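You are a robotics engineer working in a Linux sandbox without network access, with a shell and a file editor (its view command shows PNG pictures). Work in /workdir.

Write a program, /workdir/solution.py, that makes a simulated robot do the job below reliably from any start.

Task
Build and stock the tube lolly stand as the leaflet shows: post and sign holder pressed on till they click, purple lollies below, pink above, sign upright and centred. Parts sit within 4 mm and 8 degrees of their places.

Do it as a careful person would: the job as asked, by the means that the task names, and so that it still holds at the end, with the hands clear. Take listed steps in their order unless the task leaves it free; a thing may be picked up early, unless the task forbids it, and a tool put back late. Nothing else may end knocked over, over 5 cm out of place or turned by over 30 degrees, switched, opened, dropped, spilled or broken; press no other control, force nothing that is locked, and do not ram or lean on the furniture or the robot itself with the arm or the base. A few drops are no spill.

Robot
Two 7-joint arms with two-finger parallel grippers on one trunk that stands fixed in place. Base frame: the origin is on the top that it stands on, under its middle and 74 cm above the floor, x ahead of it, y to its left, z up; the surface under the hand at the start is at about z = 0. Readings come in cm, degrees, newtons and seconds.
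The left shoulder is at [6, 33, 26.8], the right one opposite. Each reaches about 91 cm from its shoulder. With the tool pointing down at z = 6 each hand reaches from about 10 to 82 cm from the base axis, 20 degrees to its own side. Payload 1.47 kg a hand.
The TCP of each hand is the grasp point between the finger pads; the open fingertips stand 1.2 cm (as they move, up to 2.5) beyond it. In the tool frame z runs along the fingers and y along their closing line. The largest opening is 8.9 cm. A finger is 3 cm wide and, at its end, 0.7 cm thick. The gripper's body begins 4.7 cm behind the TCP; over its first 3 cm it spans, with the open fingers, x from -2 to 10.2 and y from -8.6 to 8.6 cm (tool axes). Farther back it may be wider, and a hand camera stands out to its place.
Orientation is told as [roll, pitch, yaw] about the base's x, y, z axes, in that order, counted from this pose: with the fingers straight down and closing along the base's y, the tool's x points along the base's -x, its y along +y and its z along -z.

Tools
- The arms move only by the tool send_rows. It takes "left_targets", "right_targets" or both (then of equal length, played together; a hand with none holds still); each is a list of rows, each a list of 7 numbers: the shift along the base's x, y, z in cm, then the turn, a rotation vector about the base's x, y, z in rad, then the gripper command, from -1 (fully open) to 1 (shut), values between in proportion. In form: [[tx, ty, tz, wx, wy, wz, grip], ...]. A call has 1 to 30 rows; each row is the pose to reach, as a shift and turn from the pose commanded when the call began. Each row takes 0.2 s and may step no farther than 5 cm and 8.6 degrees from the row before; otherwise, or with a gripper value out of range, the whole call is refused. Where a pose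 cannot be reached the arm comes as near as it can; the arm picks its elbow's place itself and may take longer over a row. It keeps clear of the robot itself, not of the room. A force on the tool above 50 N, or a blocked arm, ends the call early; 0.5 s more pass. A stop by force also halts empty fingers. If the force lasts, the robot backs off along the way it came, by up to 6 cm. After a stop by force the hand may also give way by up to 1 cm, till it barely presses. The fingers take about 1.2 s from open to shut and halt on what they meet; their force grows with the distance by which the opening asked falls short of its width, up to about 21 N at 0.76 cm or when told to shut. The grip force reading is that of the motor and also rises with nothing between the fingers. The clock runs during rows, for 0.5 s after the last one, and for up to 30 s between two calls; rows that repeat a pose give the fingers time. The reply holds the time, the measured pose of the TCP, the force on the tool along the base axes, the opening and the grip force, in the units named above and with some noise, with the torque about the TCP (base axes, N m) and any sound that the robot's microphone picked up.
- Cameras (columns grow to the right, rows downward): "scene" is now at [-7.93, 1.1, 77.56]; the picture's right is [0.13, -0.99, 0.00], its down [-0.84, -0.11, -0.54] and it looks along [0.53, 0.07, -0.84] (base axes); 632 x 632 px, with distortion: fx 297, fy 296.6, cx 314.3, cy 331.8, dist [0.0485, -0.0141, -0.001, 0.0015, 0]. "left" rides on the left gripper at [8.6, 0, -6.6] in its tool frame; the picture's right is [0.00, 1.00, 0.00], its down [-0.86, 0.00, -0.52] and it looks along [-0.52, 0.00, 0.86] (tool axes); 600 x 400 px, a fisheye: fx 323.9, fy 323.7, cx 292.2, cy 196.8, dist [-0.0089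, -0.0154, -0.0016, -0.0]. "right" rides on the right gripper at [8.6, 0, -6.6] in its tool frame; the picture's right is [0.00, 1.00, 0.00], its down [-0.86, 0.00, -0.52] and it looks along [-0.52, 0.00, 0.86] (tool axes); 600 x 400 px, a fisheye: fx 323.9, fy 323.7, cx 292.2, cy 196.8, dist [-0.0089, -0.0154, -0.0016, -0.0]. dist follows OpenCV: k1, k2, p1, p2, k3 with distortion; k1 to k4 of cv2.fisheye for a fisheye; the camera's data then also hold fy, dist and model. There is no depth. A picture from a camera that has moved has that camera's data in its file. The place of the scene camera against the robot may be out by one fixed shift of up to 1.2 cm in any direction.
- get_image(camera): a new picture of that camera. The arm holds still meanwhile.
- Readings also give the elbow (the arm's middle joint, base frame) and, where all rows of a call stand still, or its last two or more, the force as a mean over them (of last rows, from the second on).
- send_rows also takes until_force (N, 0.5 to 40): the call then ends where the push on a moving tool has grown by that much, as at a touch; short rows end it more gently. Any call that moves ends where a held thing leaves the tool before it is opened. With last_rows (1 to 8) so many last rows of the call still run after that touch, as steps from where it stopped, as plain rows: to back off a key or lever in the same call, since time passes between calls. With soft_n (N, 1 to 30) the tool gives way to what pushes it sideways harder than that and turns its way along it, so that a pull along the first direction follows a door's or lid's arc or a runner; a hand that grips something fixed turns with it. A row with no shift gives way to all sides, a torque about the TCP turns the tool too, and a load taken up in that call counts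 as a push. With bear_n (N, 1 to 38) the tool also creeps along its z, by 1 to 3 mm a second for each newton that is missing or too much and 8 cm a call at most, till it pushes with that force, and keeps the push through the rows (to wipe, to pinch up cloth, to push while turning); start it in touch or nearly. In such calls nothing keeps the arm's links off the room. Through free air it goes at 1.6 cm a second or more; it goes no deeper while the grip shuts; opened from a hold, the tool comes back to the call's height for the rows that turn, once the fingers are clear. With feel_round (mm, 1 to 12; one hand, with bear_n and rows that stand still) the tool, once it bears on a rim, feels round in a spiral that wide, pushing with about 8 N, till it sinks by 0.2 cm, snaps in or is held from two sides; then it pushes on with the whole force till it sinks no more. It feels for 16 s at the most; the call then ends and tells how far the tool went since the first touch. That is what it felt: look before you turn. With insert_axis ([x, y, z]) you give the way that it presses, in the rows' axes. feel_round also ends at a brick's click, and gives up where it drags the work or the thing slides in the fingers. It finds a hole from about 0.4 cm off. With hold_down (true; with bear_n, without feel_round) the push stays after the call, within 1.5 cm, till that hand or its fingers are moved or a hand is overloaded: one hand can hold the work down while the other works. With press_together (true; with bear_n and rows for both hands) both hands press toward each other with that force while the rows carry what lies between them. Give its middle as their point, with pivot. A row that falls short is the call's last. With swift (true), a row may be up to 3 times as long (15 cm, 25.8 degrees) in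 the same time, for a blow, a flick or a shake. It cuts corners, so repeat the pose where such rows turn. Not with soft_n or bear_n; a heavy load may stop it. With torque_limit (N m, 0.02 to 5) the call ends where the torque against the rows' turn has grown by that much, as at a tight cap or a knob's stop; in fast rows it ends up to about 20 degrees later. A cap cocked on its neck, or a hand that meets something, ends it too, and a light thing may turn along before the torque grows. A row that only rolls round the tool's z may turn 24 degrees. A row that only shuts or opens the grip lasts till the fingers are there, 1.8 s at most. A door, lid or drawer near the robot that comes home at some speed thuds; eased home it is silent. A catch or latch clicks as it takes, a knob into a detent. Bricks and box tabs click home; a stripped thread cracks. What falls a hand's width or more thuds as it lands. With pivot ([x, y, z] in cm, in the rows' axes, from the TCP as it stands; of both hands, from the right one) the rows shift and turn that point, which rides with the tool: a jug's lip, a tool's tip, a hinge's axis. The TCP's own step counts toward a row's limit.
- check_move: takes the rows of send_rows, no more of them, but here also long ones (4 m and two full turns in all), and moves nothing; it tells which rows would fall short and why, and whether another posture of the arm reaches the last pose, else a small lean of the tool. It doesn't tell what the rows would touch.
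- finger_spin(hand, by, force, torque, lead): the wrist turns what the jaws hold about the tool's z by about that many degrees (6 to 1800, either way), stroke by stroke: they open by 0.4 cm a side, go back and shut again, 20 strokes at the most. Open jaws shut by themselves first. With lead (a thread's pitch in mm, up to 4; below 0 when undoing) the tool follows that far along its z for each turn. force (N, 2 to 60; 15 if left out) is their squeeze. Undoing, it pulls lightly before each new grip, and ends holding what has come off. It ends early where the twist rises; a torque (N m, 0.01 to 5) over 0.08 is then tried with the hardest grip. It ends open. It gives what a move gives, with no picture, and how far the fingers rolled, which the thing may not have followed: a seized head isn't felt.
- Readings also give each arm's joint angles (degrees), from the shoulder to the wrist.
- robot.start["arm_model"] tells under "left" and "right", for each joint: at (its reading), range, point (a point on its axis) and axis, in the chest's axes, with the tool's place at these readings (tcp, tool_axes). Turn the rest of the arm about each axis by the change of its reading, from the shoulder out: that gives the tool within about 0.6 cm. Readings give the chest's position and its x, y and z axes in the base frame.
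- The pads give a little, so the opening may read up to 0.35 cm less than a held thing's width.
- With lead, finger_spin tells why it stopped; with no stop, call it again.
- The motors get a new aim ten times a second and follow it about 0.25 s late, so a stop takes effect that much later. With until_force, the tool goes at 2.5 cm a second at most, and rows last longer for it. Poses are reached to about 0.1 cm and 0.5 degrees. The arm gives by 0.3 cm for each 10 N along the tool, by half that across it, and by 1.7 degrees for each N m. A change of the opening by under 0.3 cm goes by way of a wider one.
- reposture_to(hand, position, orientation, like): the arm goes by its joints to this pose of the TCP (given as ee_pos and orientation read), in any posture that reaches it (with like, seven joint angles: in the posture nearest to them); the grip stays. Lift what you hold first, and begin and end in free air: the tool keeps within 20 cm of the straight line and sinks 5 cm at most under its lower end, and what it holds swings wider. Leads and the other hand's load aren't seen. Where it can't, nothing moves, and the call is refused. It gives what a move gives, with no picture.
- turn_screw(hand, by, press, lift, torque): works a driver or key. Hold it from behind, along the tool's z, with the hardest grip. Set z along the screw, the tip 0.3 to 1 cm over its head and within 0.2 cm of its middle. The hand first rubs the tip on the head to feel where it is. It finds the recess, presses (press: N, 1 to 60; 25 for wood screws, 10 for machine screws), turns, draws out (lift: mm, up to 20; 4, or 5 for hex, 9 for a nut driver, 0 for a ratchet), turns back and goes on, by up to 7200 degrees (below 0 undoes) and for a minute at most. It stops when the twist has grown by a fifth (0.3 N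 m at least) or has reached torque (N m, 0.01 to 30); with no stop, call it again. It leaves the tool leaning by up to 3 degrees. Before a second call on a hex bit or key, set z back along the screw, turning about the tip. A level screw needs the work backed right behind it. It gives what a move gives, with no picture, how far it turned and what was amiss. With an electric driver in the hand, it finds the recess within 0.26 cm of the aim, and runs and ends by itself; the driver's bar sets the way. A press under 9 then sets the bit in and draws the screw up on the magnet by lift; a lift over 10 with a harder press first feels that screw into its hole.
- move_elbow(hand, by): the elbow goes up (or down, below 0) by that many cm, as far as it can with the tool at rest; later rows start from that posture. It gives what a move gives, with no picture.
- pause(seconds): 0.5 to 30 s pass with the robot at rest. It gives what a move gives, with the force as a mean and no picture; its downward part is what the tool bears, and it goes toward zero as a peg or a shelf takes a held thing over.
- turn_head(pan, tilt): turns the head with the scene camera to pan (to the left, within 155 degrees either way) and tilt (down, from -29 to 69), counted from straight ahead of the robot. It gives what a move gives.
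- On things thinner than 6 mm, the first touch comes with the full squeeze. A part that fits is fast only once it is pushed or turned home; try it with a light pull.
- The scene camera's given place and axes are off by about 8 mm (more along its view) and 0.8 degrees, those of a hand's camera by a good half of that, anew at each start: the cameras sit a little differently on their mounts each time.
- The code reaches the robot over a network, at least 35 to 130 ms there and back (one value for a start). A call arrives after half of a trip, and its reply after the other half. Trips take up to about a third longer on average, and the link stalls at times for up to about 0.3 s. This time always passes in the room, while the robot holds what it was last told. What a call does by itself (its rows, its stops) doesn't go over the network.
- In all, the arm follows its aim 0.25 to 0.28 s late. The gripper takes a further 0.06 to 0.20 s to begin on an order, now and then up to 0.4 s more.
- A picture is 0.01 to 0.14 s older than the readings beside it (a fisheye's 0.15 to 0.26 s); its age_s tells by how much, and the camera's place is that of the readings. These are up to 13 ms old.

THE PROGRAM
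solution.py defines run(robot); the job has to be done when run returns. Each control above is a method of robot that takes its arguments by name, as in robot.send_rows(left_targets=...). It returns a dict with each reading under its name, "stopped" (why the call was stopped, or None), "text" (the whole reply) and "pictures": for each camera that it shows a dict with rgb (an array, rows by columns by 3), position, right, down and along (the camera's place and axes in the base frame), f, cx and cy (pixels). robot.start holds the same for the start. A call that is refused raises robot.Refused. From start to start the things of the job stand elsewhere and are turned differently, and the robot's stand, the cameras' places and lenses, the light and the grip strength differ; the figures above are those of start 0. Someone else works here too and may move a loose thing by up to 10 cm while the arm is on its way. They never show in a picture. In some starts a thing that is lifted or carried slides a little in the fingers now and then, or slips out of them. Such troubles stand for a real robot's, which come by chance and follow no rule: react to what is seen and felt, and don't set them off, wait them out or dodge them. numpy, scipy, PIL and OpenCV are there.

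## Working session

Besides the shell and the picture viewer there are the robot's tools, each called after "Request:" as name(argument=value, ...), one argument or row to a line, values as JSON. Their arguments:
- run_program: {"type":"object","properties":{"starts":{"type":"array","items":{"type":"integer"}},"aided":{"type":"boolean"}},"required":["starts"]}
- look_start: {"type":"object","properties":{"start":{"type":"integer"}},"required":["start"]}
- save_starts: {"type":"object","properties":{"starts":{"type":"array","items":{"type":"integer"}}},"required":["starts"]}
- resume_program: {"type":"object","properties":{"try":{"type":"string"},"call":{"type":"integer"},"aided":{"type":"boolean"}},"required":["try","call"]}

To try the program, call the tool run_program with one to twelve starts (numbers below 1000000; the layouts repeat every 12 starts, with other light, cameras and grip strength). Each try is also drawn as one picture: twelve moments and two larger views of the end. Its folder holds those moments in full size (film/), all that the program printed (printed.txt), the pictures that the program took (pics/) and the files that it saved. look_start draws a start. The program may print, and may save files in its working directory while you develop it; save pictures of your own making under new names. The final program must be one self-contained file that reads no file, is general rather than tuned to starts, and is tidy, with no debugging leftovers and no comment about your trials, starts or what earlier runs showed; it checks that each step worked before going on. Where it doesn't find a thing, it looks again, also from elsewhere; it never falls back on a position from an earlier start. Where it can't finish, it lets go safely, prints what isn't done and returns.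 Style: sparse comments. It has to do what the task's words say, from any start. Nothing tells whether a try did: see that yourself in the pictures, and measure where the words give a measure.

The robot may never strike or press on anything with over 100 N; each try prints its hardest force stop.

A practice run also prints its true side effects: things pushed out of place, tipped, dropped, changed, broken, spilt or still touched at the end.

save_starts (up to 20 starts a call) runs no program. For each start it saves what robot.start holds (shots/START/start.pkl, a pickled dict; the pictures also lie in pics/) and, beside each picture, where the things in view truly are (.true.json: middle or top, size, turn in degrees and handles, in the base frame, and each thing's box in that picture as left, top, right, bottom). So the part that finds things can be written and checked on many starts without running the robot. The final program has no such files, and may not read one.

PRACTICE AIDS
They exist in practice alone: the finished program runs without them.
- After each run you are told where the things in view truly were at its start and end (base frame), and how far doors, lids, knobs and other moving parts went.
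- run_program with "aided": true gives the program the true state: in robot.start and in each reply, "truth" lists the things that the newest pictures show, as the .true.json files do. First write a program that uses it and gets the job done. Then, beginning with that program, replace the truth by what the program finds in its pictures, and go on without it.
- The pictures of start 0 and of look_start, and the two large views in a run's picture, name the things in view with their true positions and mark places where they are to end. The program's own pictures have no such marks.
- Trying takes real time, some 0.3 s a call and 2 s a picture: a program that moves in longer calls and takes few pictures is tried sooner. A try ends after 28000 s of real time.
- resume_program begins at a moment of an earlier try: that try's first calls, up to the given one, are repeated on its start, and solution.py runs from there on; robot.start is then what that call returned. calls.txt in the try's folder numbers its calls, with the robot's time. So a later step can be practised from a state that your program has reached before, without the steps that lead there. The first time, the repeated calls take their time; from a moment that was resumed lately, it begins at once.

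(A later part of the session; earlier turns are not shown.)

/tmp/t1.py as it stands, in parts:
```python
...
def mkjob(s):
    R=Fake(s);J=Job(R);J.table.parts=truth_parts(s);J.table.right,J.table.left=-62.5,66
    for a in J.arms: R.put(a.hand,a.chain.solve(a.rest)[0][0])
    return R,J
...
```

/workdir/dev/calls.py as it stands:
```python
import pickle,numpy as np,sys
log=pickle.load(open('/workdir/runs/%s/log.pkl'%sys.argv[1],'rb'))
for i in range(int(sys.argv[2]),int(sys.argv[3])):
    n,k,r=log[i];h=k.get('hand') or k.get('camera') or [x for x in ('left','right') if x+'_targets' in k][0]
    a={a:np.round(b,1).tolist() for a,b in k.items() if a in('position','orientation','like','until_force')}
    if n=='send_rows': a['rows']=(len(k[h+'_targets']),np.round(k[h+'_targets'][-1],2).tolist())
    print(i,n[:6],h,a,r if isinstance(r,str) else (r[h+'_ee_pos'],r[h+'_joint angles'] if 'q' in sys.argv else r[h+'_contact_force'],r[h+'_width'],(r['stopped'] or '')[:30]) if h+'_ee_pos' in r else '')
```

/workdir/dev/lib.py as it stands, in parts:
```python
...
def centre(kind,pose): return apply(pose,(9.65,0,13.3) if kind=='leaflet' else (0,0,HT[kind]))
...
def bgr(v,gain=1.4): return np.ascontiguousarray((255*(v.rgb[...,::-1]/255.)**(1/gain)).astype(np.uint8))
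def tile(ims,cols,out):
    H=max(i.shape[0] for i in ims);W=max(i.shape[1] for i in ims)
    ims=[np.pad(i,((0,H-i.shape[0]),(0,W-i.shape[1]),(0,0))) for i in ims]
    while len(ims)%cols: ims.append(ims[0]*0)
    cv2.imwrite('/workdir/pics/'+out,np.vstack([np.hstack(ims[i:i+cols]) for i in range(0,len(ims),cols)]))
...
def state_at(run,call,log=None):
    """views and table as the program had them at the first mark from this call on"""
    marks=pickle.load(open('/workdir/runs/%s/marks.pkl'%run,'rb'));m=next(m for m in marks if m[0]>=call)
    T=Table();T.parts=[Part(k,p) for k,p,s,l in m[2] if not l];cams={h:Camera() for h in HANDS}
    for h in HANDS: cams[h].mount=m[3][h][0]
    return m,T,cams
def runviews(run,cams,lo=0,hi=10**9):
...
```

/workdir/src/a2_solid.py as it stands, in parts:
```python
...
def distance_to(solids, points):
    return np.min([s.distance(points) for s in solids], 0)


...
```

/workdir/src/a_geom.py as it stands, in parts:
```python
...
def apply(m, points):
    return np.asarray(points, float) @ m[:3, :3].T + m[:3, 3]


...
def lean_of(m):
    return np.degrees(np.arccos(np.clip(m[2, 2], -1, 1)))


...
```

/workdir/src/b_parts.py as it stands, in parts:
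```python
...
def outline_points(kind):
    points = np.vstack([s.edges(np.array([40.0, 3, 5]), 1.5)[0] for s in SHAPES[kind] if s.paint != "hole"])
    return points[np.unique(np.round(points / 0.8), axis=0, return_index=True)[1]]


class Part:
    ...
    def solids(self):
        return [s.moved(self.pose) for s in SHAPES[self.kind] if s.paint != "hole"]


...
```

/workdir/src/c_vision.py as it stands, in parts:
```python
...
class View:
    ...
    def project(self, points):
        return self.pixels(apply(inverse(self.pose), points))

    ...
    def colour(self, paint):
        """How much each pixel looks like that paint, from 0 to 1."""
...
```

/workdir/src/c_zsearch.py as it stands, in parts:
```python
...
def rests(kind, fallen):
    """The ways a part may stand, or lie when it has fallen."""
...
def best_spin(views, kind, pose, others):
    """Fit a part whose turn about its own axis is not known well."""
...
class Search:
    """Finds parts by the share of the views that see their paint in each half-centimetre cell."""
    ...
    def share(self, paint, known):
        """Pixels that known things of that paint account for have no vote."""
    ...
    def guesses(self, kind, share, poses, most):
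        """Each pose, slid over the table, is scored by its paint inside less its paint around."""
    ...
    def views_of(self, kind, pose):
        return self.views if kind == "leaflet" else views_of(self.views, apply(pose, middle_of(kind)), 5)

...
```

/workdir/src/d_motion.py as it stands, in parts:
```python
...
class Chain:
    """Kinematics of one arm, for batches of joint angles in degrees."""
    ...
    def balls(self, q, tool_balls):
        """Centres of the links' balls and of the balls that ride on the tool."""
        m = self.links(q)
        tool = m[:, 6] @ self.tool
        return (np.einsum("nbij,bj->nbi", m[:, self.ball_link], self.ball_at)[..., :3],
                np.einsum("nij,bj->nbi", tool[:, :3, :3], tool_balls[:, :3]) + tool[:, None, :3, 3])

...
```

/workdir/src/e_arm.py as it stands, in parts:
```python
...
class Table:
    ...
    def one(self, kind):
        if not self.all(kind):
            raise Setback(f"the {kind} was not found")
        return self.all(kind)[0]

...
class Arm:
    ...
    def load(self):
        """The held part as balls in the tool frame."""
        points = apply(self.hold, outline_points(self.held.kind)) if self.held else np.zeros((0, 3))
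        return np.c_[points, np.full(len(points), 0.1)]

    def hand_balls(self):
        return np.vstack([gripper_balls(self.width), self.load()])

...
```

```bash
cd /workdir && cat > /tmp/a8.py <<'EOF'
exec(open('/workdir/dev/lib.py').read())
run=sys_run='020_start19'
m,T,cams=state_at(run,60);V=runviews(run,cams,0,72)[:13]
known=[s for p in T.parts if p.kind!='holder' for s in p.solids()]
S=Search(V,(-10,-52),(70,66));sh=S.share('cream',known);ims=[]
for sc,pose in S.guesses('holder',sh,rests('holder',False),8):
    W=S.views_of('holder',pose);f=best_spin(W,'holder',pose,known)
    print('%.2f'%sc,centre('holder',pose),'->',centre('holder',f.pose),'lean %.0f sup %.2f n %d'%(lean_of(f.pose),f.support,f.count),np.array(f.each),'overlap %.2f'%distance_to(known,apply(f.pose,outline_points('holder'))).min())
H=T.one('holder').pose
for c in (centre('holder',H),np.array([24.3,8.5,1.7])):
    for v in views_of(V,c,3):
        uv=v.project(c).astype(int);x,y=np.clip(uv-60,0,(480,280));im=cv2.resize(bgr(v)[y:y+120,x:x+120],(300,300),interpolation=cv2.INTER_CUBIC);mk=cv2.resize((v.colour('cream')[y:y+120,x:x+120]*255).astype(np.uint8),(300,300))
        ims+=[im[::-1,::-1],np.dstack([mk]*3)[::-1,::-1]]
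tile(ims,6,'a.png')
EOF
python3 /tmp/a8.py
```

```text
0.36 [24.63  8.41  1.61] -> [24.26  8.53  1.6 ] lean 81 sup 0.44 n 360 [0.3  0.44 0.4  0.57 0.46] overlap -0.03
0.32 [24.86  8.11  2.  ] -> [24.32  8.47  1.97] lean 88 sup 0.35 n 355 [0.24 0.35 0.3  0.52 0.34] overlap -0.23
0.32 [12.73  1.43  2.  ] -> [12.64  1.51  2.26] lean 95 sup 0.38 n 96 [0.3  0.37 0.62 0.27 0.22] overlap -0.51
0.30 [12.07  1.12  1.61] -> [12.39  1.72  2.16] lean 80 sup 0.52 n 68 [0.35 0.44 0.7  0.46 0.34] overlap -0.29
0.30 [12.58  3.64  2.  ] -> [12.68  3.61  2.69] lean 102 sup 0.30 n 78 [0.25 0.17 0.26 0.37 0.39] overlap -0.30
0.28 [24.28  7.96  1.06] -> [24.01  7.92  1.36] lean 97 sup 0.27 n 406 [0.1  0.31 0.31 0.3  0.3 ] overlap 0.08
0.28 [24.34  8.21  0.66] -> [24.04  8.48  1.31] lean 90 sup 0.20 n 395 [0.13 0.17 0.15 0.27 0.29] overlap -0.26
0.27 [24.33  8.72  1.81] -> [24.09  8.39  2.02] lean 71 sup 0.17 n 408 [0.11 0.18 0.15 0.19 0.21] overlap 0.19
```

View /workdir/pics/a.png

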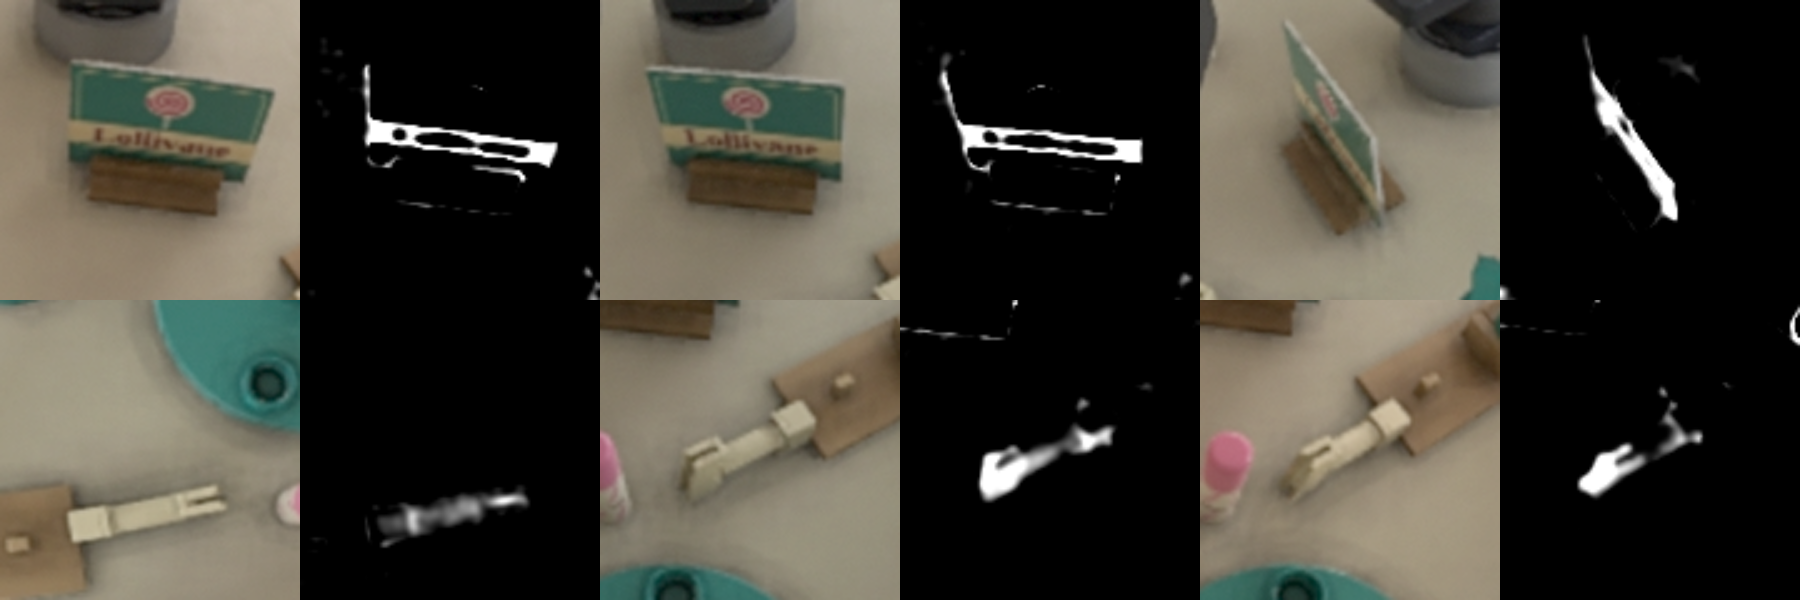

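```bash
cd /workdir && for s in 13 15; do echo == $s; n=$(grep -n "  ! " runs/020_start$s/dev.txt | head -1 | cut -d: -f1); sed -n "$((n-8)),$((n+12))p" runs/020_start$s/dev.txt | cut -c1-160; done
```

```text
== 13
 228 PICK holder left [23.8   0.06  0.85] lean 91 cost 11.0 pitch 90
 245    hover err[-0.03  0.09 -0.12  0.32 -0.46] sup [0.52 0.6  0.44] n 474
 248    picked True w 1.4
 248    placed False  err[-0.09 -0.02  3.44  0.39 -0.3 ] sup [0.52 0.6  0.44] n474
 254    hold err[-0.08 -0.04  0.15 -0.14 -1.23] sup [0.31 0.42] n179 tip moved [-0.01  0.   -0.06] swing -1.5
 257    push True off [-0.04 -0.02  0.09] F [0.1 1.1 1.3]
 259    placed True  err[-0.02 -0.2  -2.1   0.    0.  ] sup [0.24 0.47] n178
 259 PICK holder left [29.93 20.42  0.8 ] lean 90 cost 5.2 pitch 60
 278   ! pick the left hand was stopped on its way: stopped in row 8 (left hand): the force on the tool changed by as much as was asked; the commanded pose now 
 317 STOCK 13 views; edges -52.0 67.5 
 317       holder  [29.91 20.48  0.99] lean 92 err[0.04 0.06 0.05 0.48 0.09]
 317       missing [] empty 6
 317 PICK holder left [29.91 20.48  0.99] lean 92 cost 13.6 pitch 60
 332    hover err[ 0.03  0.08 -0.18  0.23 -0.08] sup [0.5  0.62 0.51] n 432
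 335    picked True w 4.02
 342    base foot err[-0.08  0.14  0.   -0.43  0.  ] sup [0.   0.46] n235 moved 0.00 0.0
 342    base tier err[-0.08  0.04 -0.   -0.43  0.  ] sup [0.51 0.6 ] n672 moved 0.00 0.0
 342    hold err[-0.13  0.02 -0.07 -1.48  0.46] sup [0.46 0.43] n238 tip moved [ 0.13  0.12 -0.02] swing -0.3
 345   [send_rows ['the left tool went since the first touch: [-0.01, 0.16, -0.58]', 'heard: snap', '(left hand): it sank and bears again, or is held from two s
 345    push True off [ 0.26 -0.1   0.06] F [-0.5 -0.3  0.4]
 347    placed True seat err[ 0.02 -0.16 -3.44 -1.43  0.  ] sup [0.47 0.35] n243
== 15
 191    picked True w 0.83
 199    base foot err[0.1  0.05 0.   0.1  0.  ] sup [0.6  0.49] n632 moved 0.00 0.0
 199    hold err[ 0.01  0.02 -0.03  0.09  0.14] sup [0.58 0.56] n185 tip moved [-0.02 -0.06  0.06] swing -0.0
 203   [send_rows ['the left tool went since the first touch: [-0.12, 0.0, -1.54]', 'heard: snap', '(left hand): it sank and bears again, or is held from two si
 203    push True off [-0.    0.06 -0.06] F [-1.4 -0.8 -0.2]
 205    placed True seat err[ 0.1  -0.05 -3.65  0.1   0.  ] sup [0.57 0.22] n192
 205 PICK tier left [17.56 23.24  0.  ] lean 0 cost 3.9 pitch 30
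 216    hover err[0.12 0.04 0.   0.19 0.  ] sup [0.74] n 590
 220   ! pick the fingers shut to 0.0 cm on the tier part
 257 STOCK 13 views; edges -57.0 61.5 
 257       missing [] empty 7
 257 PICK tier right [23.11 16.9   0.  ] lean 0 cost 2.5 pitch 0
 269    hover err[ 0.07  0.04  0.   -0.11  0.  ] sup [0.68] n 511
 272    picked True w 1.98
 279    base foot err[0.1  0.05 0.   0.1  0.  ] sup [0.49 0.37] n461 moved 0.00 0.0
 279    hold err[ 0.    0.08  0.01 -0.42  0.59] sup [0.51 0.44] n867 tip moved [ 0.07  0.04 -0.02] swing 0.6
 282    push True off [0.04 0.05 0.05] F [-1.2 -2.1  3.7]
 286    placed True seat err[-0.    0.05 -0.    0.1   0.  ] sup [0.54 0.45] n852
 286 PICK holder left [14.47 -4.79  0.  ] lean 0 cost 1.3 pitch 0
 295    hover err[ 0.02  0.01  0.   -0.16  0.  ] sup [0.58] n 107
 298    picked True w 1.39
```

```bash
cd /workdir && grep -h "signfit" runs/020_start*/dev.txt | cut -c1-150; grep -c "first touch" runs/020_start*/dev.txt | tr '\n' ' '; grep -h "push" runs/020_start*/dev.txt | awk '{gsub(/[\[\]]/," ");f=sqrt($9^2+$10^2); if($3!="True"||f>5||$11>9) print}' | cut -c1-100; grep "picked False\|refused\|no witness" runs/020_start*/dev.txt | grep -v start19| cut -c1-120
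```

```text
 386    signfit err[-0.16  0.17 -0.02 -1.15  0.4 ] [0.03 0.22 4.53] 0.40123383435780524 [0.81]
 503    signfit err[-0.3   0.21 -0.01 -0.73 -0.57] [0.17 0.33 4.54] 0.4297627092177942 [0.81]
 503    signfit err[-0.26  0.1  -0.01 -0.97 -0.73] [0.06 0.28 4.54] 0.2721210938118666 [0.82]
 503    signfit err[-0.27  0.11 -0.01 -0.92 -0.73] [0.06 0.29 4.54] 0.26659977998025924 [0.82]
 473    signfit err[ 0.15 -0.25  0.15 -0.13  0.45] [-0.18 -0.17  4.6 ] 0.4542314804534555 [0.8  0.84]
 473    signfit err[ 0.08 -0.    0.13 -0.06  0.44] [ 0.06 -0.07  4.58] 0.4392772144196493 [0.8  0.81]
 465    signfit err[-0.13  0.09  0.03 -0.71 -0.48] [0.19 0.23 4.48] 0.5201971460870449 [0.8]
 465    signfit err[-0.01 -0.07  0.01 -1.2  -0.02] [0.02 0.14 4.46] 0.9769654825369228 [0.82]
 396    signfit err[-0.1  -0.05 -0.04 -1.12  0.91] [0.06 0.03 4.41] 0.9057728747422796 [0.79]
 478    signfit err[-0.16 -0.23  0.03 -0.13  0.65] [ 0.29 -0.1   4.48] 0.648491672389327 [0.82]
 478    signfit err[-0.14  0.09 -0.01 -0.09  1.22] [-0.04 -0.06  4.44] 1.2215076361995671 [0.81]
 391    signfit err[-0.16  0.02 -0.   -0.61  0.76] [-0.02  0.05  4.45] 0.7582756904848093 [0.76]
 415    signfit err[-0.3   0.15 -0.01 -0.56 -0.72] [ 0.18 -0.28  4.44] 0.2821098083002457 [0.85]
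 415    signfit err[-0.12  0.11 -0.   -0.31 -0.94] [-0.   -0.24  4.45] 0.06112881838676623 [0.86]
 415    signfit err[-0.11  0.13  0.01 -0.38 -0.75] [-0.01 -0.26  4.46] 0.25367331445638663 [0.87]
 386    signfit err[-0.16  0.13  0.   -1.06  0.84] [0.15 0.1  4.45] 0.8439989388323424 [0.79]
runs/020_start12/dev.txt:3 runs/020_start13/dev.txt:3 runs/020_start14/dev.txt:2 runs/020_start15/dev.txt:2 runs/020_start17/dev.txt:1 runs/020_start18/dev.txt:2 runs/020_start19/dev.txt:0 runs/020_start20/dev.txt:2 runs/020_start21/dev.txt:3 runs/020_start22/dev.txt:3 runs/020_start23/dev.txt:1  267    push True off   0.07 -0.08  0.14  F  -2.8  2.  14.2 
 307    push True off   0.15 -0.24 -0.06  F  -0.4  0.5 14.7 
  92    push False off  -0.09  0.07  0.74  F  -1.8  1.4  4.3 
  99    push False off   0.1  -0.12  0.88  F  -1.6  0.5  4.9 
 105    push False off  0.07 0.06 0.88  F  -1.   1.   4.2 
 111    push False off  -0.08  0.06  0.78  F  -1.3  0.8  5.  
 117    push False off  -0.02 -0.01  0.71  F  -2.3  1.4  3.7 
 309    push True off   0.19 -0.09 -0.05  F  -1.6  0.7 14.9 
 197    push True off   0.04  0.05 -0.09  F  -4.8  5.9 15.3 
 223    push False off   0.05 -0.06  0.94  F  -0.8  0.1 -0.7 
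 254    push True off   0.05 -0.09  0.03  F  -2.7  4.7 15.2 
 289    push False off  0.   0.02 1.19  F  0.8 3.4 0.4 
 296    push False off  -0.03  0.08  0.76  F   2.8  0.  -0.2 
 326    push True off   0.09  0.13 -0.03  F  -1.1 -1.5 14.8 
 248    push True off   0.13  0.27 -0.08  F  -1.1 -2.1 13.6 
 243    push True off   0.    0.03 -0.14  F  -4.6 -4.3 15.5 
 352    push False off  0.09 0.09 0.95  F  -0.3 -0.8  4.  
 238    push True off   0.05 -0.02 -0.07  F  -2.6  5.1 15.6 
runs/020_start13/dev.txt: 108    no witness
runs/020_start14/dev.txt: 167    no witness
runs/020_start14/dev.txt: 191    no witness
runs/020_start14/dev.txt: 210   [refused reposture_to: it found no way there; nothing moved]
runs/020_start17/dev.txt: 121    no witness
runs/020_start18/dev.txt: 134    no witness
runs/020_start18/dev.txt: 147    picked False w 3.71
```

```bash
cd /workdir && grep -l "push False" runs/020_start*/dev.txt; for f in $(grep -l "push False" runs/020_start*/dev.txt); do echo $f; grep -B2 -A3 "push False" $f | grep -v "base " | cut -c1-150 | head -24; done; python3 dev/calls.py 020_start13 272 280
```

```text
runs/020_start17/dev.txt
runs/020_start18/dev.txt
runs/020_start20/dev.txt
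runs/020_start22/dev.txt
runs/020_start17/dev.txt
  90    hold err[-0.26  0.31 -0.54  0.    0.55] sup [0.73 0.22] n94 tip moved [-0.03 -0.02  0.14] swing 0.7
  92    push False off [-0.09  0.07  0.74] F [-1.8  1.4  4.3]
  95    hold err[-0.26  0.22 -0.49  0.    0.36] sup [0.76 0.11] n86 tip moved [0.   0.03 0.  ] swing -0.2
  99    push False off [ 0.1  -0.12  0.88] F [-1.6  0.5  4.9]
 102    hold err[-0.36  0.29 -0.54  0.   -0.76] sup [0.69 0.03] n101 tip moved [-0.03 -0.06  0.03] swing -0.1
 105    push False off [0.07 0.06 0.88] F [-1.   1.   4.2]
 108    hold err[-0.25  0.29 -0.5   0.   -0.56] sup [0.74 0.15] n91 tip moved [ 0.01  0.   -0.03] swing -0.1
 111    push False off [-0.08  0.06  0.78] F [-1.3  0.8  5. ]
 114    hold err[-0.31  0.24 -0.49  0.   -1.26] sup [0.74 0.18] n91 tip moved [-0.06  0.02  0.04] swing -0.7
 117    push False off [-0.02 -0.01  0.71] F [-2.3  1.4  3.7]
 118    placed False  err[-0.28  0.13 -0.44  0.   -1.68] sup [0.6 0.1] n117
 121    no witness
 122    hold err[-0.07  0.18 -0.35  0.   -0.1 ] sup [0.58] n41 tip moved [ 0.28  0.02 -0.19] swing 1.8
runs/020_start18/dev.txt
 220    hold err[ 0.05 -0.03 -0.04 -0.19  0.93] sup [0.66 0.52] n875 tip moved [ 0.13 -0.    0.3 ] swing 0.9
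 223    push False off [ 0.05 -0.06  0.94] F [-0.8  0.1 -0.7]
 226    hold err[ 0.05 -0.03 -0.   -0.22  0.27] sup [0.65 0.51] n868 tip moved [-0.04 -0.03 -0.05] swing -0.0
 230    push True off [-0.   -0.04  0.07] F [-0.9  1.4  4.5]
runs/020_start20/dev.txt
 286    hold err[ 0.1   0.03  0.05 -0.19  0.53] sup [0.5  0.44] n866 tip moved [-0.02  0.06 -0.08] swing -0.3
 289    push False off [0.   0.02 1.19] F [0.8 3.4 0.4]
 292    hold err[ 0.07 -0.04  0.02 -0.19  0.15] sup [0.49 0.45] n851 tip moved [-0.04  0.01  0.06] swing 0.0
 296    push False off [-0.03  0.08  0.76] F [ 2.8  0.  -0.2]
 299    hold err[0.02 0.01 0.07 0.43 0.25] sup [0.5  0.44] n846 tip moved [-0.02  0.01  0.  ] swing -0.1
 301    push True off [0.02 0.06 0.01] F [-0.7 -0.5  4.6]
runs/020_start22/dev.txt
 347    hold err[-0.15 -0.09 -0.22  0.    0.39] sup [0.94 0.05] n99 tip moved [-0.2  -0.05  0.21] swing -0.4
 352    push False off [0.09 0.09 0.95] F [-0.3 -0.8  4. ]
 355    hold err[-0.12 -0.15 -0.36  0.    2.86] sup [0.88 0.1 ] n114 tip moved [0.27 0.01 0.11] swing 3.8
272 send_r left {'rows': (2, [-0.05, 0.05, -4.01, -0.0, -0.0, 0.01, -0.26])} ([35.69, 30.51, 8.77], [0.9, 0.7, 0.8], 5.54, '')
273 get_im left {} 
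274 check_ left {} 
275 send_r left {'rows': (2, [-1.01, -0.98, -2.73, -0.06, -0.04, 0.0, -0.26])} ([34.66, 29.56, 6.03], [-1.2, -0.4, -0.3], 5.54, '')
276 send_r left {'until_force': 4, 'rows': (8, [-0.84, -1.98, -3.37, 0.0, 0.0, -0.01, -0.26])} ([33.9, 27.51, 2.86], [0.0, 0.6, 1.5], 5.54, 'stopped in row 8 (left hand): ')
277 send_r left {'rows': (2, [0.0, 0.0, 0.0, 0.0, 0.0, 0.0, -0.26])} ([33.92, 27.54, 2.87], [0.2, -0.5, 1.2], 5.54, '')
278 send_r left {'rows': (3, [1.41, 3.46, 5.71, 0.0, 0.0, 0.01, -0.26])} ([35.23, 31.15, 8.55], [0.6, 0.3, -0.1], 5.54, '')
279 send_r left {'rows': (2, [0.0, 0.0, 4.0, 0.0, 0.0, 0.0, -0.26])} ([35.17, 31.1, 12.6], [-0.2, 0.5, 0.3], 5.54, '')
```

```bash
cd /workdir && cat > /tmp/a9.py <<'EOF'
exec(open('/tmp/t1.py').read().split("if __name__")[0])
for s in (12,13,14,15,17,18,19,20,21,22,23):
    log=pickle.load(open('/workdir/runs/020_start%d/log.pkl'%s,'rb'));R,J=mkjob(s%12);D=[];Y=[]
    for i,(n,k,r) in enumerate(log):
        if not isinstance(r,dict) or 'clock' not in r: continue
        if n=='reposture_to' and not r['stopped']: D.append((np.abs(np.array(r[k['hand']+'_joint angles'])-k['like']).max(),i))
        y=[]
        for a in J.arms:
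            c,_=a.chain.balls(np.array([r[a.hand+'_joint angles']]),a.hand_balls());y+=[(np.abs(c[0,:,1])+Chain.LINKS[:,4]).max(),(c[0,:,0]-Chain.LINKS[:,4]).min()]
        Y.append(y)
    D.sort();Y=np.array(Y);print(s,'like err med %.1f'%D[len(D)//2][0],[(round(a),b) for a,b in D[-4:]],'ymax L %.1f R %.1f xmin %.0f'%(Y[:,0].max(),Y[:,2].max(),Y[:,[1,3]].min()),open('/workdir/runs/020_start%d/dev.txt'%s).read().split('edges')[1][:12])
EOF
python3 /tmp/a9.py; python3 dev/calls.py 020_start14 328 336 q;  python3 dev/calls.py 020_start14 376 382 q
```

```text
12 like err med 1.3 [(13, 1), (19, 144), (22, 327), (25, 298)] ymax L 59.5 R 50.7 xmin -19  -52.0 66.5 
13 like err med 1.0 [(11, 160), (13, 361), (13, 52), (25, 148)] ymax L 63.2 R 50.5 xmin -20  -52.0 67.5 
14 like err med 1.7 [(16, 315), (17, 741), (17, 786), (18, 831)] ymax L 66.4 R 48.6 xmin -24  -47.0 72.5 
15 like err med 1.3 [(16, 415), (17, 259), (18, 150), (23, 148)] ymax L 59.9 R 55.0 xmin -21  -57.0 61.5 
17 like err med 1.3 [(14, 58), (16, 198), (18, 225), (25, 426)] ymax L 61.9 R 50.6 xmin -19  -52.0 66.5 
18 like err med 1.2 [(13, 57), (14, 59), (15, 61), (25, 341)] ymax L 62.3 R 50.8 xmin -19  -52.0 66.5 
19 like err med 2.0 [(27, 837), (29, 846), (29, 762), (30, 433)] ymax L 59.0 R 51.4 xmin -23  -52.0 66.0 
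20 like err med 0.9 [(11, 82), (12, 162), (13, 51), (18, 268)] ymax L 56.6 R 59.7 xmin -19  -63.0 56.5 
21 like err med 1.1 [(14, 1), (14, 336), (22, 333), (26, 359)] ymax L 62.4 R 52.6 xmin -22  -55.5 61.0 
22 like err med 1.2 [(9, 3), (10, 53), (11, 235), (19, 224)] ymax L 60.4 R 49.6 xmin -19  -52.5 66.0 
23 like err med 0.8 [(13, 358), (13, 221), (19, 219), (27, 331)] ymax L 63.7 R 50.8 xmin -19  -51.5 67.0 
328 send_r right {'rows': (2, [0.0, 0.0, 0.0, 0.0, 0.0, 0.0, 0.32])} ([31.77, 7.96, 20.75], [41.5, 2.3, 17.1, 118.4, -2.4, 57.1, 32.7], 3.0, '')
329 send_r right {'rows': (5, [-0.25, -0.14, 5.99, 0.0, 0.0, 0.0, 0.32])} ([31.46, 7.77, 26.52], [41.2, -1.0, 17.3, 112.4, -1.1, 66.2, 31.8], 3.0, '')
330 get_im right {} 
331 get_im left {} 
332 repost right {'position': [41.0, -33.0, 60.0], 'orientation': [0.0, 0.0, -180.0], 'like': [0.0, 5.1, 0.0, 41.5, -0.0, 133.4, 0.0]} ([41.02, -32.96, 60.03], [8.2, 5.1, -10.0, 41.5, 1.5, 133.4, -1.0], 3.0, '')
333 send_r right {'rows': (9, [-0.02, -0.06, -20.03, -0.0, 0.0, -0.01, 0.32])} ([41.02, -33.01, 39.96], [9.5, -23.0, -6.9, 111.0, -2.9, 92.0, 3.2], 3.0, '')
334 send_r right {'rows': (2, [0.0, 0.0, 0.0, 0.0, 0.0, 0.0, -1.0])} ([41.02, -33.09, 39.94], [9.4, -23.1, -7.0, 111.1, -2.9, 92.0, 3.1], 8.87, '')
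335 repost right {'position': [45.1, -34.5, 35.3], 'orientation': [-10.0, -17.7, -177.0], 'like': [84.7, -11.6, -83.5, 95.6, -1.4, 103.5, 1.6]} ([41.65, -33.65, 39.41], [14.9, -20.1, -14.4, 108.6, -0.9, 93.8, 0.8], 8.87, 'stopped (right hand): the arm ')
376 repost right {'position': [34.3, -4.0, 45.9], 'orientation': [-0.0, 5.0, 180.0], 'like': [48.1, -11.9, 0.0, 92.0, -3.7, 96.6, 47.5]} ([34.33, -3.99, 45.95], [45.0, -11.9, 2.6, 91.9, -3.3, 96.6, 47.1], 8.87, '')
377 send_r right {'rows': (5, [-0.01, -0.01, -12.0, 0.0, 0.0, 0.0, -1.0])} ([34.31, -4.04, 33.97], [43.9, -17.3, 3.3, 117.1, -2.8, 76.7, 47.7], 8.87, '')
378 get_im right {} 
379 repost right {'position': [41.0, -33.0, 60.0], 'orientation': [0.0, 0.0, -180.0], 'like': [0.0, 5.1, 0.0, 41.5, -0.0, 133.4, 0.0]} ([41.06, -33.06, 60.06], [8.5, 5.3, -10.5, 41.3, 1.5, 133.3, -0.8], 8.87, '')
380 send_r right {'rows': (9, [-0.06, 0.04, -20.06, -0.0, 0.0, 0.0, -1.0])} ([40.86, -32.92, 39.98], [9.8, -23.3, -7.2, 111.1, -2.8, 92.2, 2.8], 8.87, '')
381 repost right {'position': [45.0, -34.4, 35.3], 'orientation': [-10.2, -17.8, -176.7], 'like': [84.9, -11.6, -83.6, 95.6, -1.4, 103.6, 1.4]} ([41.47, -33.88, 39.31], [15.3, -19.9, -15.2, 108.3, -0.7, 94.5, 0.5], 8.87, 'stopped (right hand): the arm ')
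```

```bash
cd /workdir && ls && wc -l src/* && cat build.sh && cat src/a_geom.py src/a2_solid.py src/b_parts.py
```

```text
__pycache__
build.sh
dev
mont.py
pics
runs
shots
solution.py
src
start0
tabl.py
  114 src/a2_solid.py
   85 src/a_geom.py
   66 src/b_parts.py
  267 src/c_vision.py
  208 src/c_zsearch.py
  122 src/d_motion.py
  308 src/e_arm.py
  122 src/f_plan.py
  431 src/g_job.py
 1723 total
#!/bin/bash
# build.sh [extra files...]
cd /workdir
cat src/a_geom.py src/a2_solid.py $(ls src/[b-z]*.py) "$@" > solution.py
python3 -m py_compile solution.py && wc -l solution.py
"""Builds and stocks the tube lolly stand in the leaflet's order. Lengths in cm, base frame."""
import functools
import itertools
import re
import time

import cv2
import numpy as np
from scipy.spatial.distance import cdist
from scipy.spatial.transform import Rotation

HANDS = ("left", "right")
UP = np.array([0.0, 0.0, 1.0])
TOOL_DOWN = np.diag([-1.0, 1.0, -1.0])


# ---------------------------------------------------------------- geometry

def unit(v):
    return v / np.maximum(np.linalg.norm(v, axis=-1, keepdims=True), 1e-9)


def turn(axis, degrees):
    c, s = np.cos(np.radians(degrees)), np.sin(np.radians(degrees))
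    i, j = {"x": (1, 2), "y": (2, 0), "z": (0, 1)}[axis]
    m = np.eye(3)
    m[i, i], m[i, j], m[j, i], m[j, j] = c, -s, s, c
    return m


def frame(position=(0, 0, 0), rotation=None):
    m = np.eye(4)
    m[:3, 3] = position
    if rotation is not None:
        m[:3, :3] = rotation
    return m


def upright(x, y, z, yaw=0.0):
    return frame((x, y, z), turn("z", yaw))


def twist(v):
    """Frame from a shift and a rotation vector in degrees."""
    return frame(v[:3], cv2.Rodrigues(np.radians(np.asarray(v[3:], float)))[0])


def inverse(m):
    return np.linalg.inv(m)


def apply(m, points):
    return np.asarray(points, float) @ m[:3, :3].T + m[:3, 3]


def shifted(m, by):
    return frame(m[:3, 3] + np.asarray(by, float), m[:3, :3])


def rotvec(rotation):
    return Rotation.from_matrix(rotation).as_rotvec()


def yaw_of(m):
    return np.degrees(np.arctan2(m[1, 0], m[0, 0]))


def lean_of(m):
    return np.degrees(np.arccos(np.clip(m[2, 2], -1, 1)))


def wrap(angle, period=360.0):
    return (angle + period / 2) % period - period / 2


def gap(a, b):
    """Distance and angle between two frames."""
    return (np.linalg.norm(a[:3, 3] - b[:3, 3]),
            np.degrees(np.linalg.norm(rotvec(a[:3, :3] @ b[:3, :3].T))))


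def between(a, b, t):
    w = rotvec(b[:3, :3] @ a[:3, :3].T)
    return frame(a[:3, 3] + t * (b[:3, 3] - a[:3, 3]), cv2.Rodrigues(w * t)[0] @ a[:3, :3])



def axes_along(z, towards_x=(1.0, 0.013, 0.007)):
    z = unit(np.asarray(z, float))
    y = unit(np.cross(z, towards_x))
    return np.column_stack([np.cross(y, z), y, z])


def line_points(middle, axis, half, spacing):
    """Rows of point, tangent and point again along a straight edge."""
    reach = half - 0.12
    steps = np.linspace(-reach, reach, 2 + int(2 * reach / spacing) if reach > 0.05 else 0)[:, None]
    tangent = np.eye(3)[axis] + 0 * steps
    return np.stack([middle + steps * tangent, tangent, middle + steps * tangent], 1)


@functools.cache
def fixed_edges(half, round_, bevel, spacing):
    if not round_:
        return np.vstack([line_points(np.insert(signs, axis, 0) * half, axis, half[axis], spacing)
                          for axis in range(3) for signs in itertools.product((-1, 1), repeat=2)])
    angle = np.linspace(0, 2 * np.pi, max(16, int(2 * np.pi * half[0] / spacing)), endpoint=False)
    out = np.c_[np.cos(angle), np.sin(angle), 0 * angle]
    rims = [(half[0] * out + end * half[2] * UP, bevel * (end > 0) * (out + UP)) for end in (-1, 1)]
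    return np.vstack([np.stack([rim, np.cross(UP, out), rim - cut], 1) for rim, cut in rims])


class Solid:
    """A box, or a cylinder about its own z whose top may be bevelled."""

    def __init__(self, pose, half, round_=False, paint=None, bevel=0.0):
        self.centre, self.axes = pose[:3, 3], pose[:3, :3]
        self.pose, self.half, self.round, self.paint, self.bevel = pose, np.asarray(half, float), round_, paint, bevel

    def moved(self, m):
        return Solid(m @ self.pose, self.half, self.round, self.paint, self.bevel)

    def local(self, points):
        return (points - self.centre) @ self.axes

    def distance(self, points):
        p = np.abs(self.local(points)).T
        d = np.array([np.hypot(p[0], p[1]) - self.half[0], p[2] - self.half[2]] if self.round else
                     [p[i] - self.half[i] for i in range(3)])
        return (np.sqrt((np.maximum(d, 0) ** 2).sum(0)) + np.minimum(d.max(0), 0)).T

    def hit(self, eye, rays, slack=0.0):
        """Range at which rays meet the solid, inf where they miss."""
        o, d, half = self.local(eye), self.axes.T @ rays.T + 1e-9, self.half + slack
        middle, span = -o[:, None] / d, np.abs(half[:, None] / d)
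        if self.round:
            level = d[0] ** 2 + d[1] ** 2
            middle[:2] = -(o[:2] @ d[:2]) / level
            chord = middle[0] ** 2 - (o[:2] @ o[:2] - half[0] ** 2) / level
            span[:2] = np.sign(chord) * np.sqrt(np.abs(chord))
        enter, leave = (middle - span).max(0), (middle + span).min(0)
        return np.where((enter < leave) & (leave > 0), enter, np.inf)

    def upness(self, points):
        """Upward part of the surface's normal at points on it."""
        p = self.local(points)
        face = (np.abs(p) - self.half).argmax(1)
        normal = np.eye(3)[face] * np.sign(p)
        if self.round:
            side = np.hypot(p[:, 0], p[:, 1]) - self.half[0] > np.abs(p[:, 2]) - self.half[2]
            normal = np.where(side[:, None], unit(p * (1, 1, 0)), np.sign(p) * UP)
        return normal @ self.axes[2]

    def edges(self, eye, spacing):
        """Points and tangents along the edges and the outline, and the points as a bevel leaves them."""
        rows, o = [fixed_edges(tuple(self.half), self.round, self.bevel, spacing)], self.local(eye)
        if self.round and np.hypot(o[0], o[1]) > self.half[0]:
            for side in (-1, 1):
                a = np.arctan2(o[1], o[0]) + side * np.arccos(self.half[0] / np.hypot(o[0], o[1]))
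                rows.append(line_points(self.half[0] * np.array([np.cos(a), np.sin(a), 0]), 2, self.half[2], spacing))
        rows = np.vstack(rows) @ self.axes.T
        return rows[:, 0] + self.centre, rows[:, 1], rows[:, 2] + self.centre


def box(length, width, bottom, top, paint=None, x=0.0, y=0.0):
    return Solid(frame((x, y, (bottom + top) / 2)), (length / 2, width / 2, (top - bottom) / 2), False, paint)


def cylinder(radius, bottom, top, paint=None, x=0.0, y=0.0, bevel=0.0):
    return Solid(frame((x, y, (bottom + top) / 2)), (radius, radius, (top - bottom) / 2), True, paint, bevel)


def rod(a, b, radius):
    a, b = np.asarray(a, float), np.asarray(b, float)
    return Solid(frame((a + b) / 2, axes_along(b - a)), (radius, radius, np.linalg.norm(b - a) / 2), True)


def distance_to(solids, points):
    return np.min([s.distance(points) for s in solids], 0)


def in_line(solids, eye, rays):
    """The solids that the rays come near."""
    if not solids or not len(rays):
        return []
    towards = np.array([s.centre for s in solids]) - eye
    sizes = np.linalg.norm([s.half for s in solids], axis=1) + 0.3
    along = np.maximum((towards @ rays.T).max(1), 0)
    return [s for s, near in zip(solids, (towards ** 2).sum(1) - along ** 2 < sizes ** 2) if near]


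def first_hit(solids, eye, rays):
    """Index of the solid that each ray meets first (-1 for none), and how far the surface there faces up."""
    ranges = np.array([s.hit(eye, rays) for s in solids])
    index, upness = np.where(np.isfinite(ranges.min(0)), ranges.argmin(0), -1), np.zeros(len(rays))
    for i in set(index) - {-1}:
        rows = index == i
        upness[rows] = solids[i].upness(eye + rays[rows] * ranges[i, rows, None])
    return index, upness

# ---------------------------------------------------------------- the things

LOLLIES = ("purple", "pink")
FIXTURES = ("leaflet", "tray", "block")
STOCK = {"leaflet": 1, "foot": 1, "tier": 1, "post": 1, "sign": 1, "tray": 2, "block": 1, "purple": 4, "pink": 4, "holder": 1}
FOOT_CUPS = [6.6 * turn("z", a)[:2, 0] for a in (0, 90, 180, 270)]
TIER_CUPS = [4.1 * turn("z", a)[:2, 0] for a in (45, 135, 225, 315)]


def cups(places, bottom, top):
    return [s for x, y in places
            for s in (cylinder(1.41, bottom, top, "teal", x, y), cylinder(1.2, top, top + 0.004, "hole", x, y))]


def lolly(colour):
    return [cylinder(1.07, 5.25, 8.0, colour, bevel=0.07), cylinder(1.07, 0.0, 5.25)]


SHAPES = {
    "foot": [cylinder(8.5, 0, 1.8, "teal"), box(2.64, 2.23, 1.8, 3.8, "teal"), box(1.68, 1.18, 3.8, 3.804, "hole")]
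    + cups(FOOT_CUPS, 1.8, 3.2),
    "tier": [cylinder(5.66, 0, 0.4, "teal"), box(2.46, 2.05, 0.4, 2.4, "teal"), box(1.34, 0.88, 2.4, 2.404, "hole")]
    + cups(TIER_CUPS, 0.4, 1.8),
    "post": [box(1.6, 1.1, 0, 1.8, "teal"), cylinder(1.2, 1.8, 2.7, "teal"), cylinder(1.03, 2.7, 10.3, "teal"),
             cylinder(1.3, 10.3, 10.6, "teal"), box(1.25, 0.83, 10.6, 14.65, "teal")],
    "holder": [box(2.0, 1.6, 0, 1.97, "cream"), cylinder(0.6, 1.97, 5.8, "cream"), box(4.0, 1.18, 5.8, 7.8, "cream")],
    "sign": [box(11, 0.004, *span, "teal", y=y) for span in ((4.02, 9), (0, 2.0)) for y in (-0.15, 0.15)] + [box(11, 0.296, 0, 9)],
    "purple": lolly("purple"),
    "pink": lolly("pink"),
    "leaflet": [Solid(frame((7.0, 0, 13.3), turn("y", 27.8)), (0.15, 21, 15), False, "paper")],
    "tray": [box(13.75, 13.75, 0, 0.4, "wood")]
    + [box(13.75, 0.4, 0.4, 2.2, "wood", y=6.68).moved(upright(0, 0, 0, yaw)) for yaw in (0, 90, 180, 270)],
    "block": [box(13, 6, 0, 0.8, "wood"), box(3.7, 3.3, 0.8, 2.6, "wood", x=-3.5), box(1.2, 0.8, 0.8, 2.3, "wood", x=3.5)],
    "rest": [box(8, 5, 0, 0.6, "wood"), box(8, 2.0, 0.6, 2.0, "wood")],
    "unseen": [box(200, 200, 0, 17), box(60, 200, 0, 27, x=76)],
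}
SHAPES.update({"foot plate": SHAPES["foot"][:1], "tier plate": SHAPES["tier"][:1]})


@functools.cache
def outline_points(kind):
    points = np.vstack([s.edges(np.array([40.0, 3, 5]), 1.5)[0] for s in SHAPES[kind] if s.paint != "hole"])
    return points[np.unique(np.round(points / 0.8), axis=0, return_index=True)[1]]


class Part:
    def __init__(self, kind, pose, seat=None):
        self.kind, self.pose, self.seat, self.lost = kind, pose, seat, False

    def solids(self):
        return [s.moved(self.pose) for s in SHAPES[self.kind] if s.paint != "hole"]


TRUNK = [cylinder(4.8, 0, 5.5), cylinder(3.6, 5.5, 9), box(17.5, 5.4, 8.6, 11, x=-1.9),
         rod((-1, 0, 10), (-13, 0, 70), 2.0), box(14, 16, 66, 86, x=-10)]


def finger_solids(tool, width):
    tip, half = fingertip(width), width / 2
    return [s.moved(tool) for side in (-1, 1) for s in (
        box(3.1, 0.7, tip - 4.3, tip, y=side * (half + 0.35)),
        box(2.0, 0.6, tip - 4.3, tip - 1.0, y=side * (half + 1.0)),
        box(2.8, 2.0, tip - 5.6, tip - 3.7, y=side * (half + 1.0)),
        box(2.8, 5.0, -6.5, tip - 4.9, y=side * (half + 2.5)))]
```

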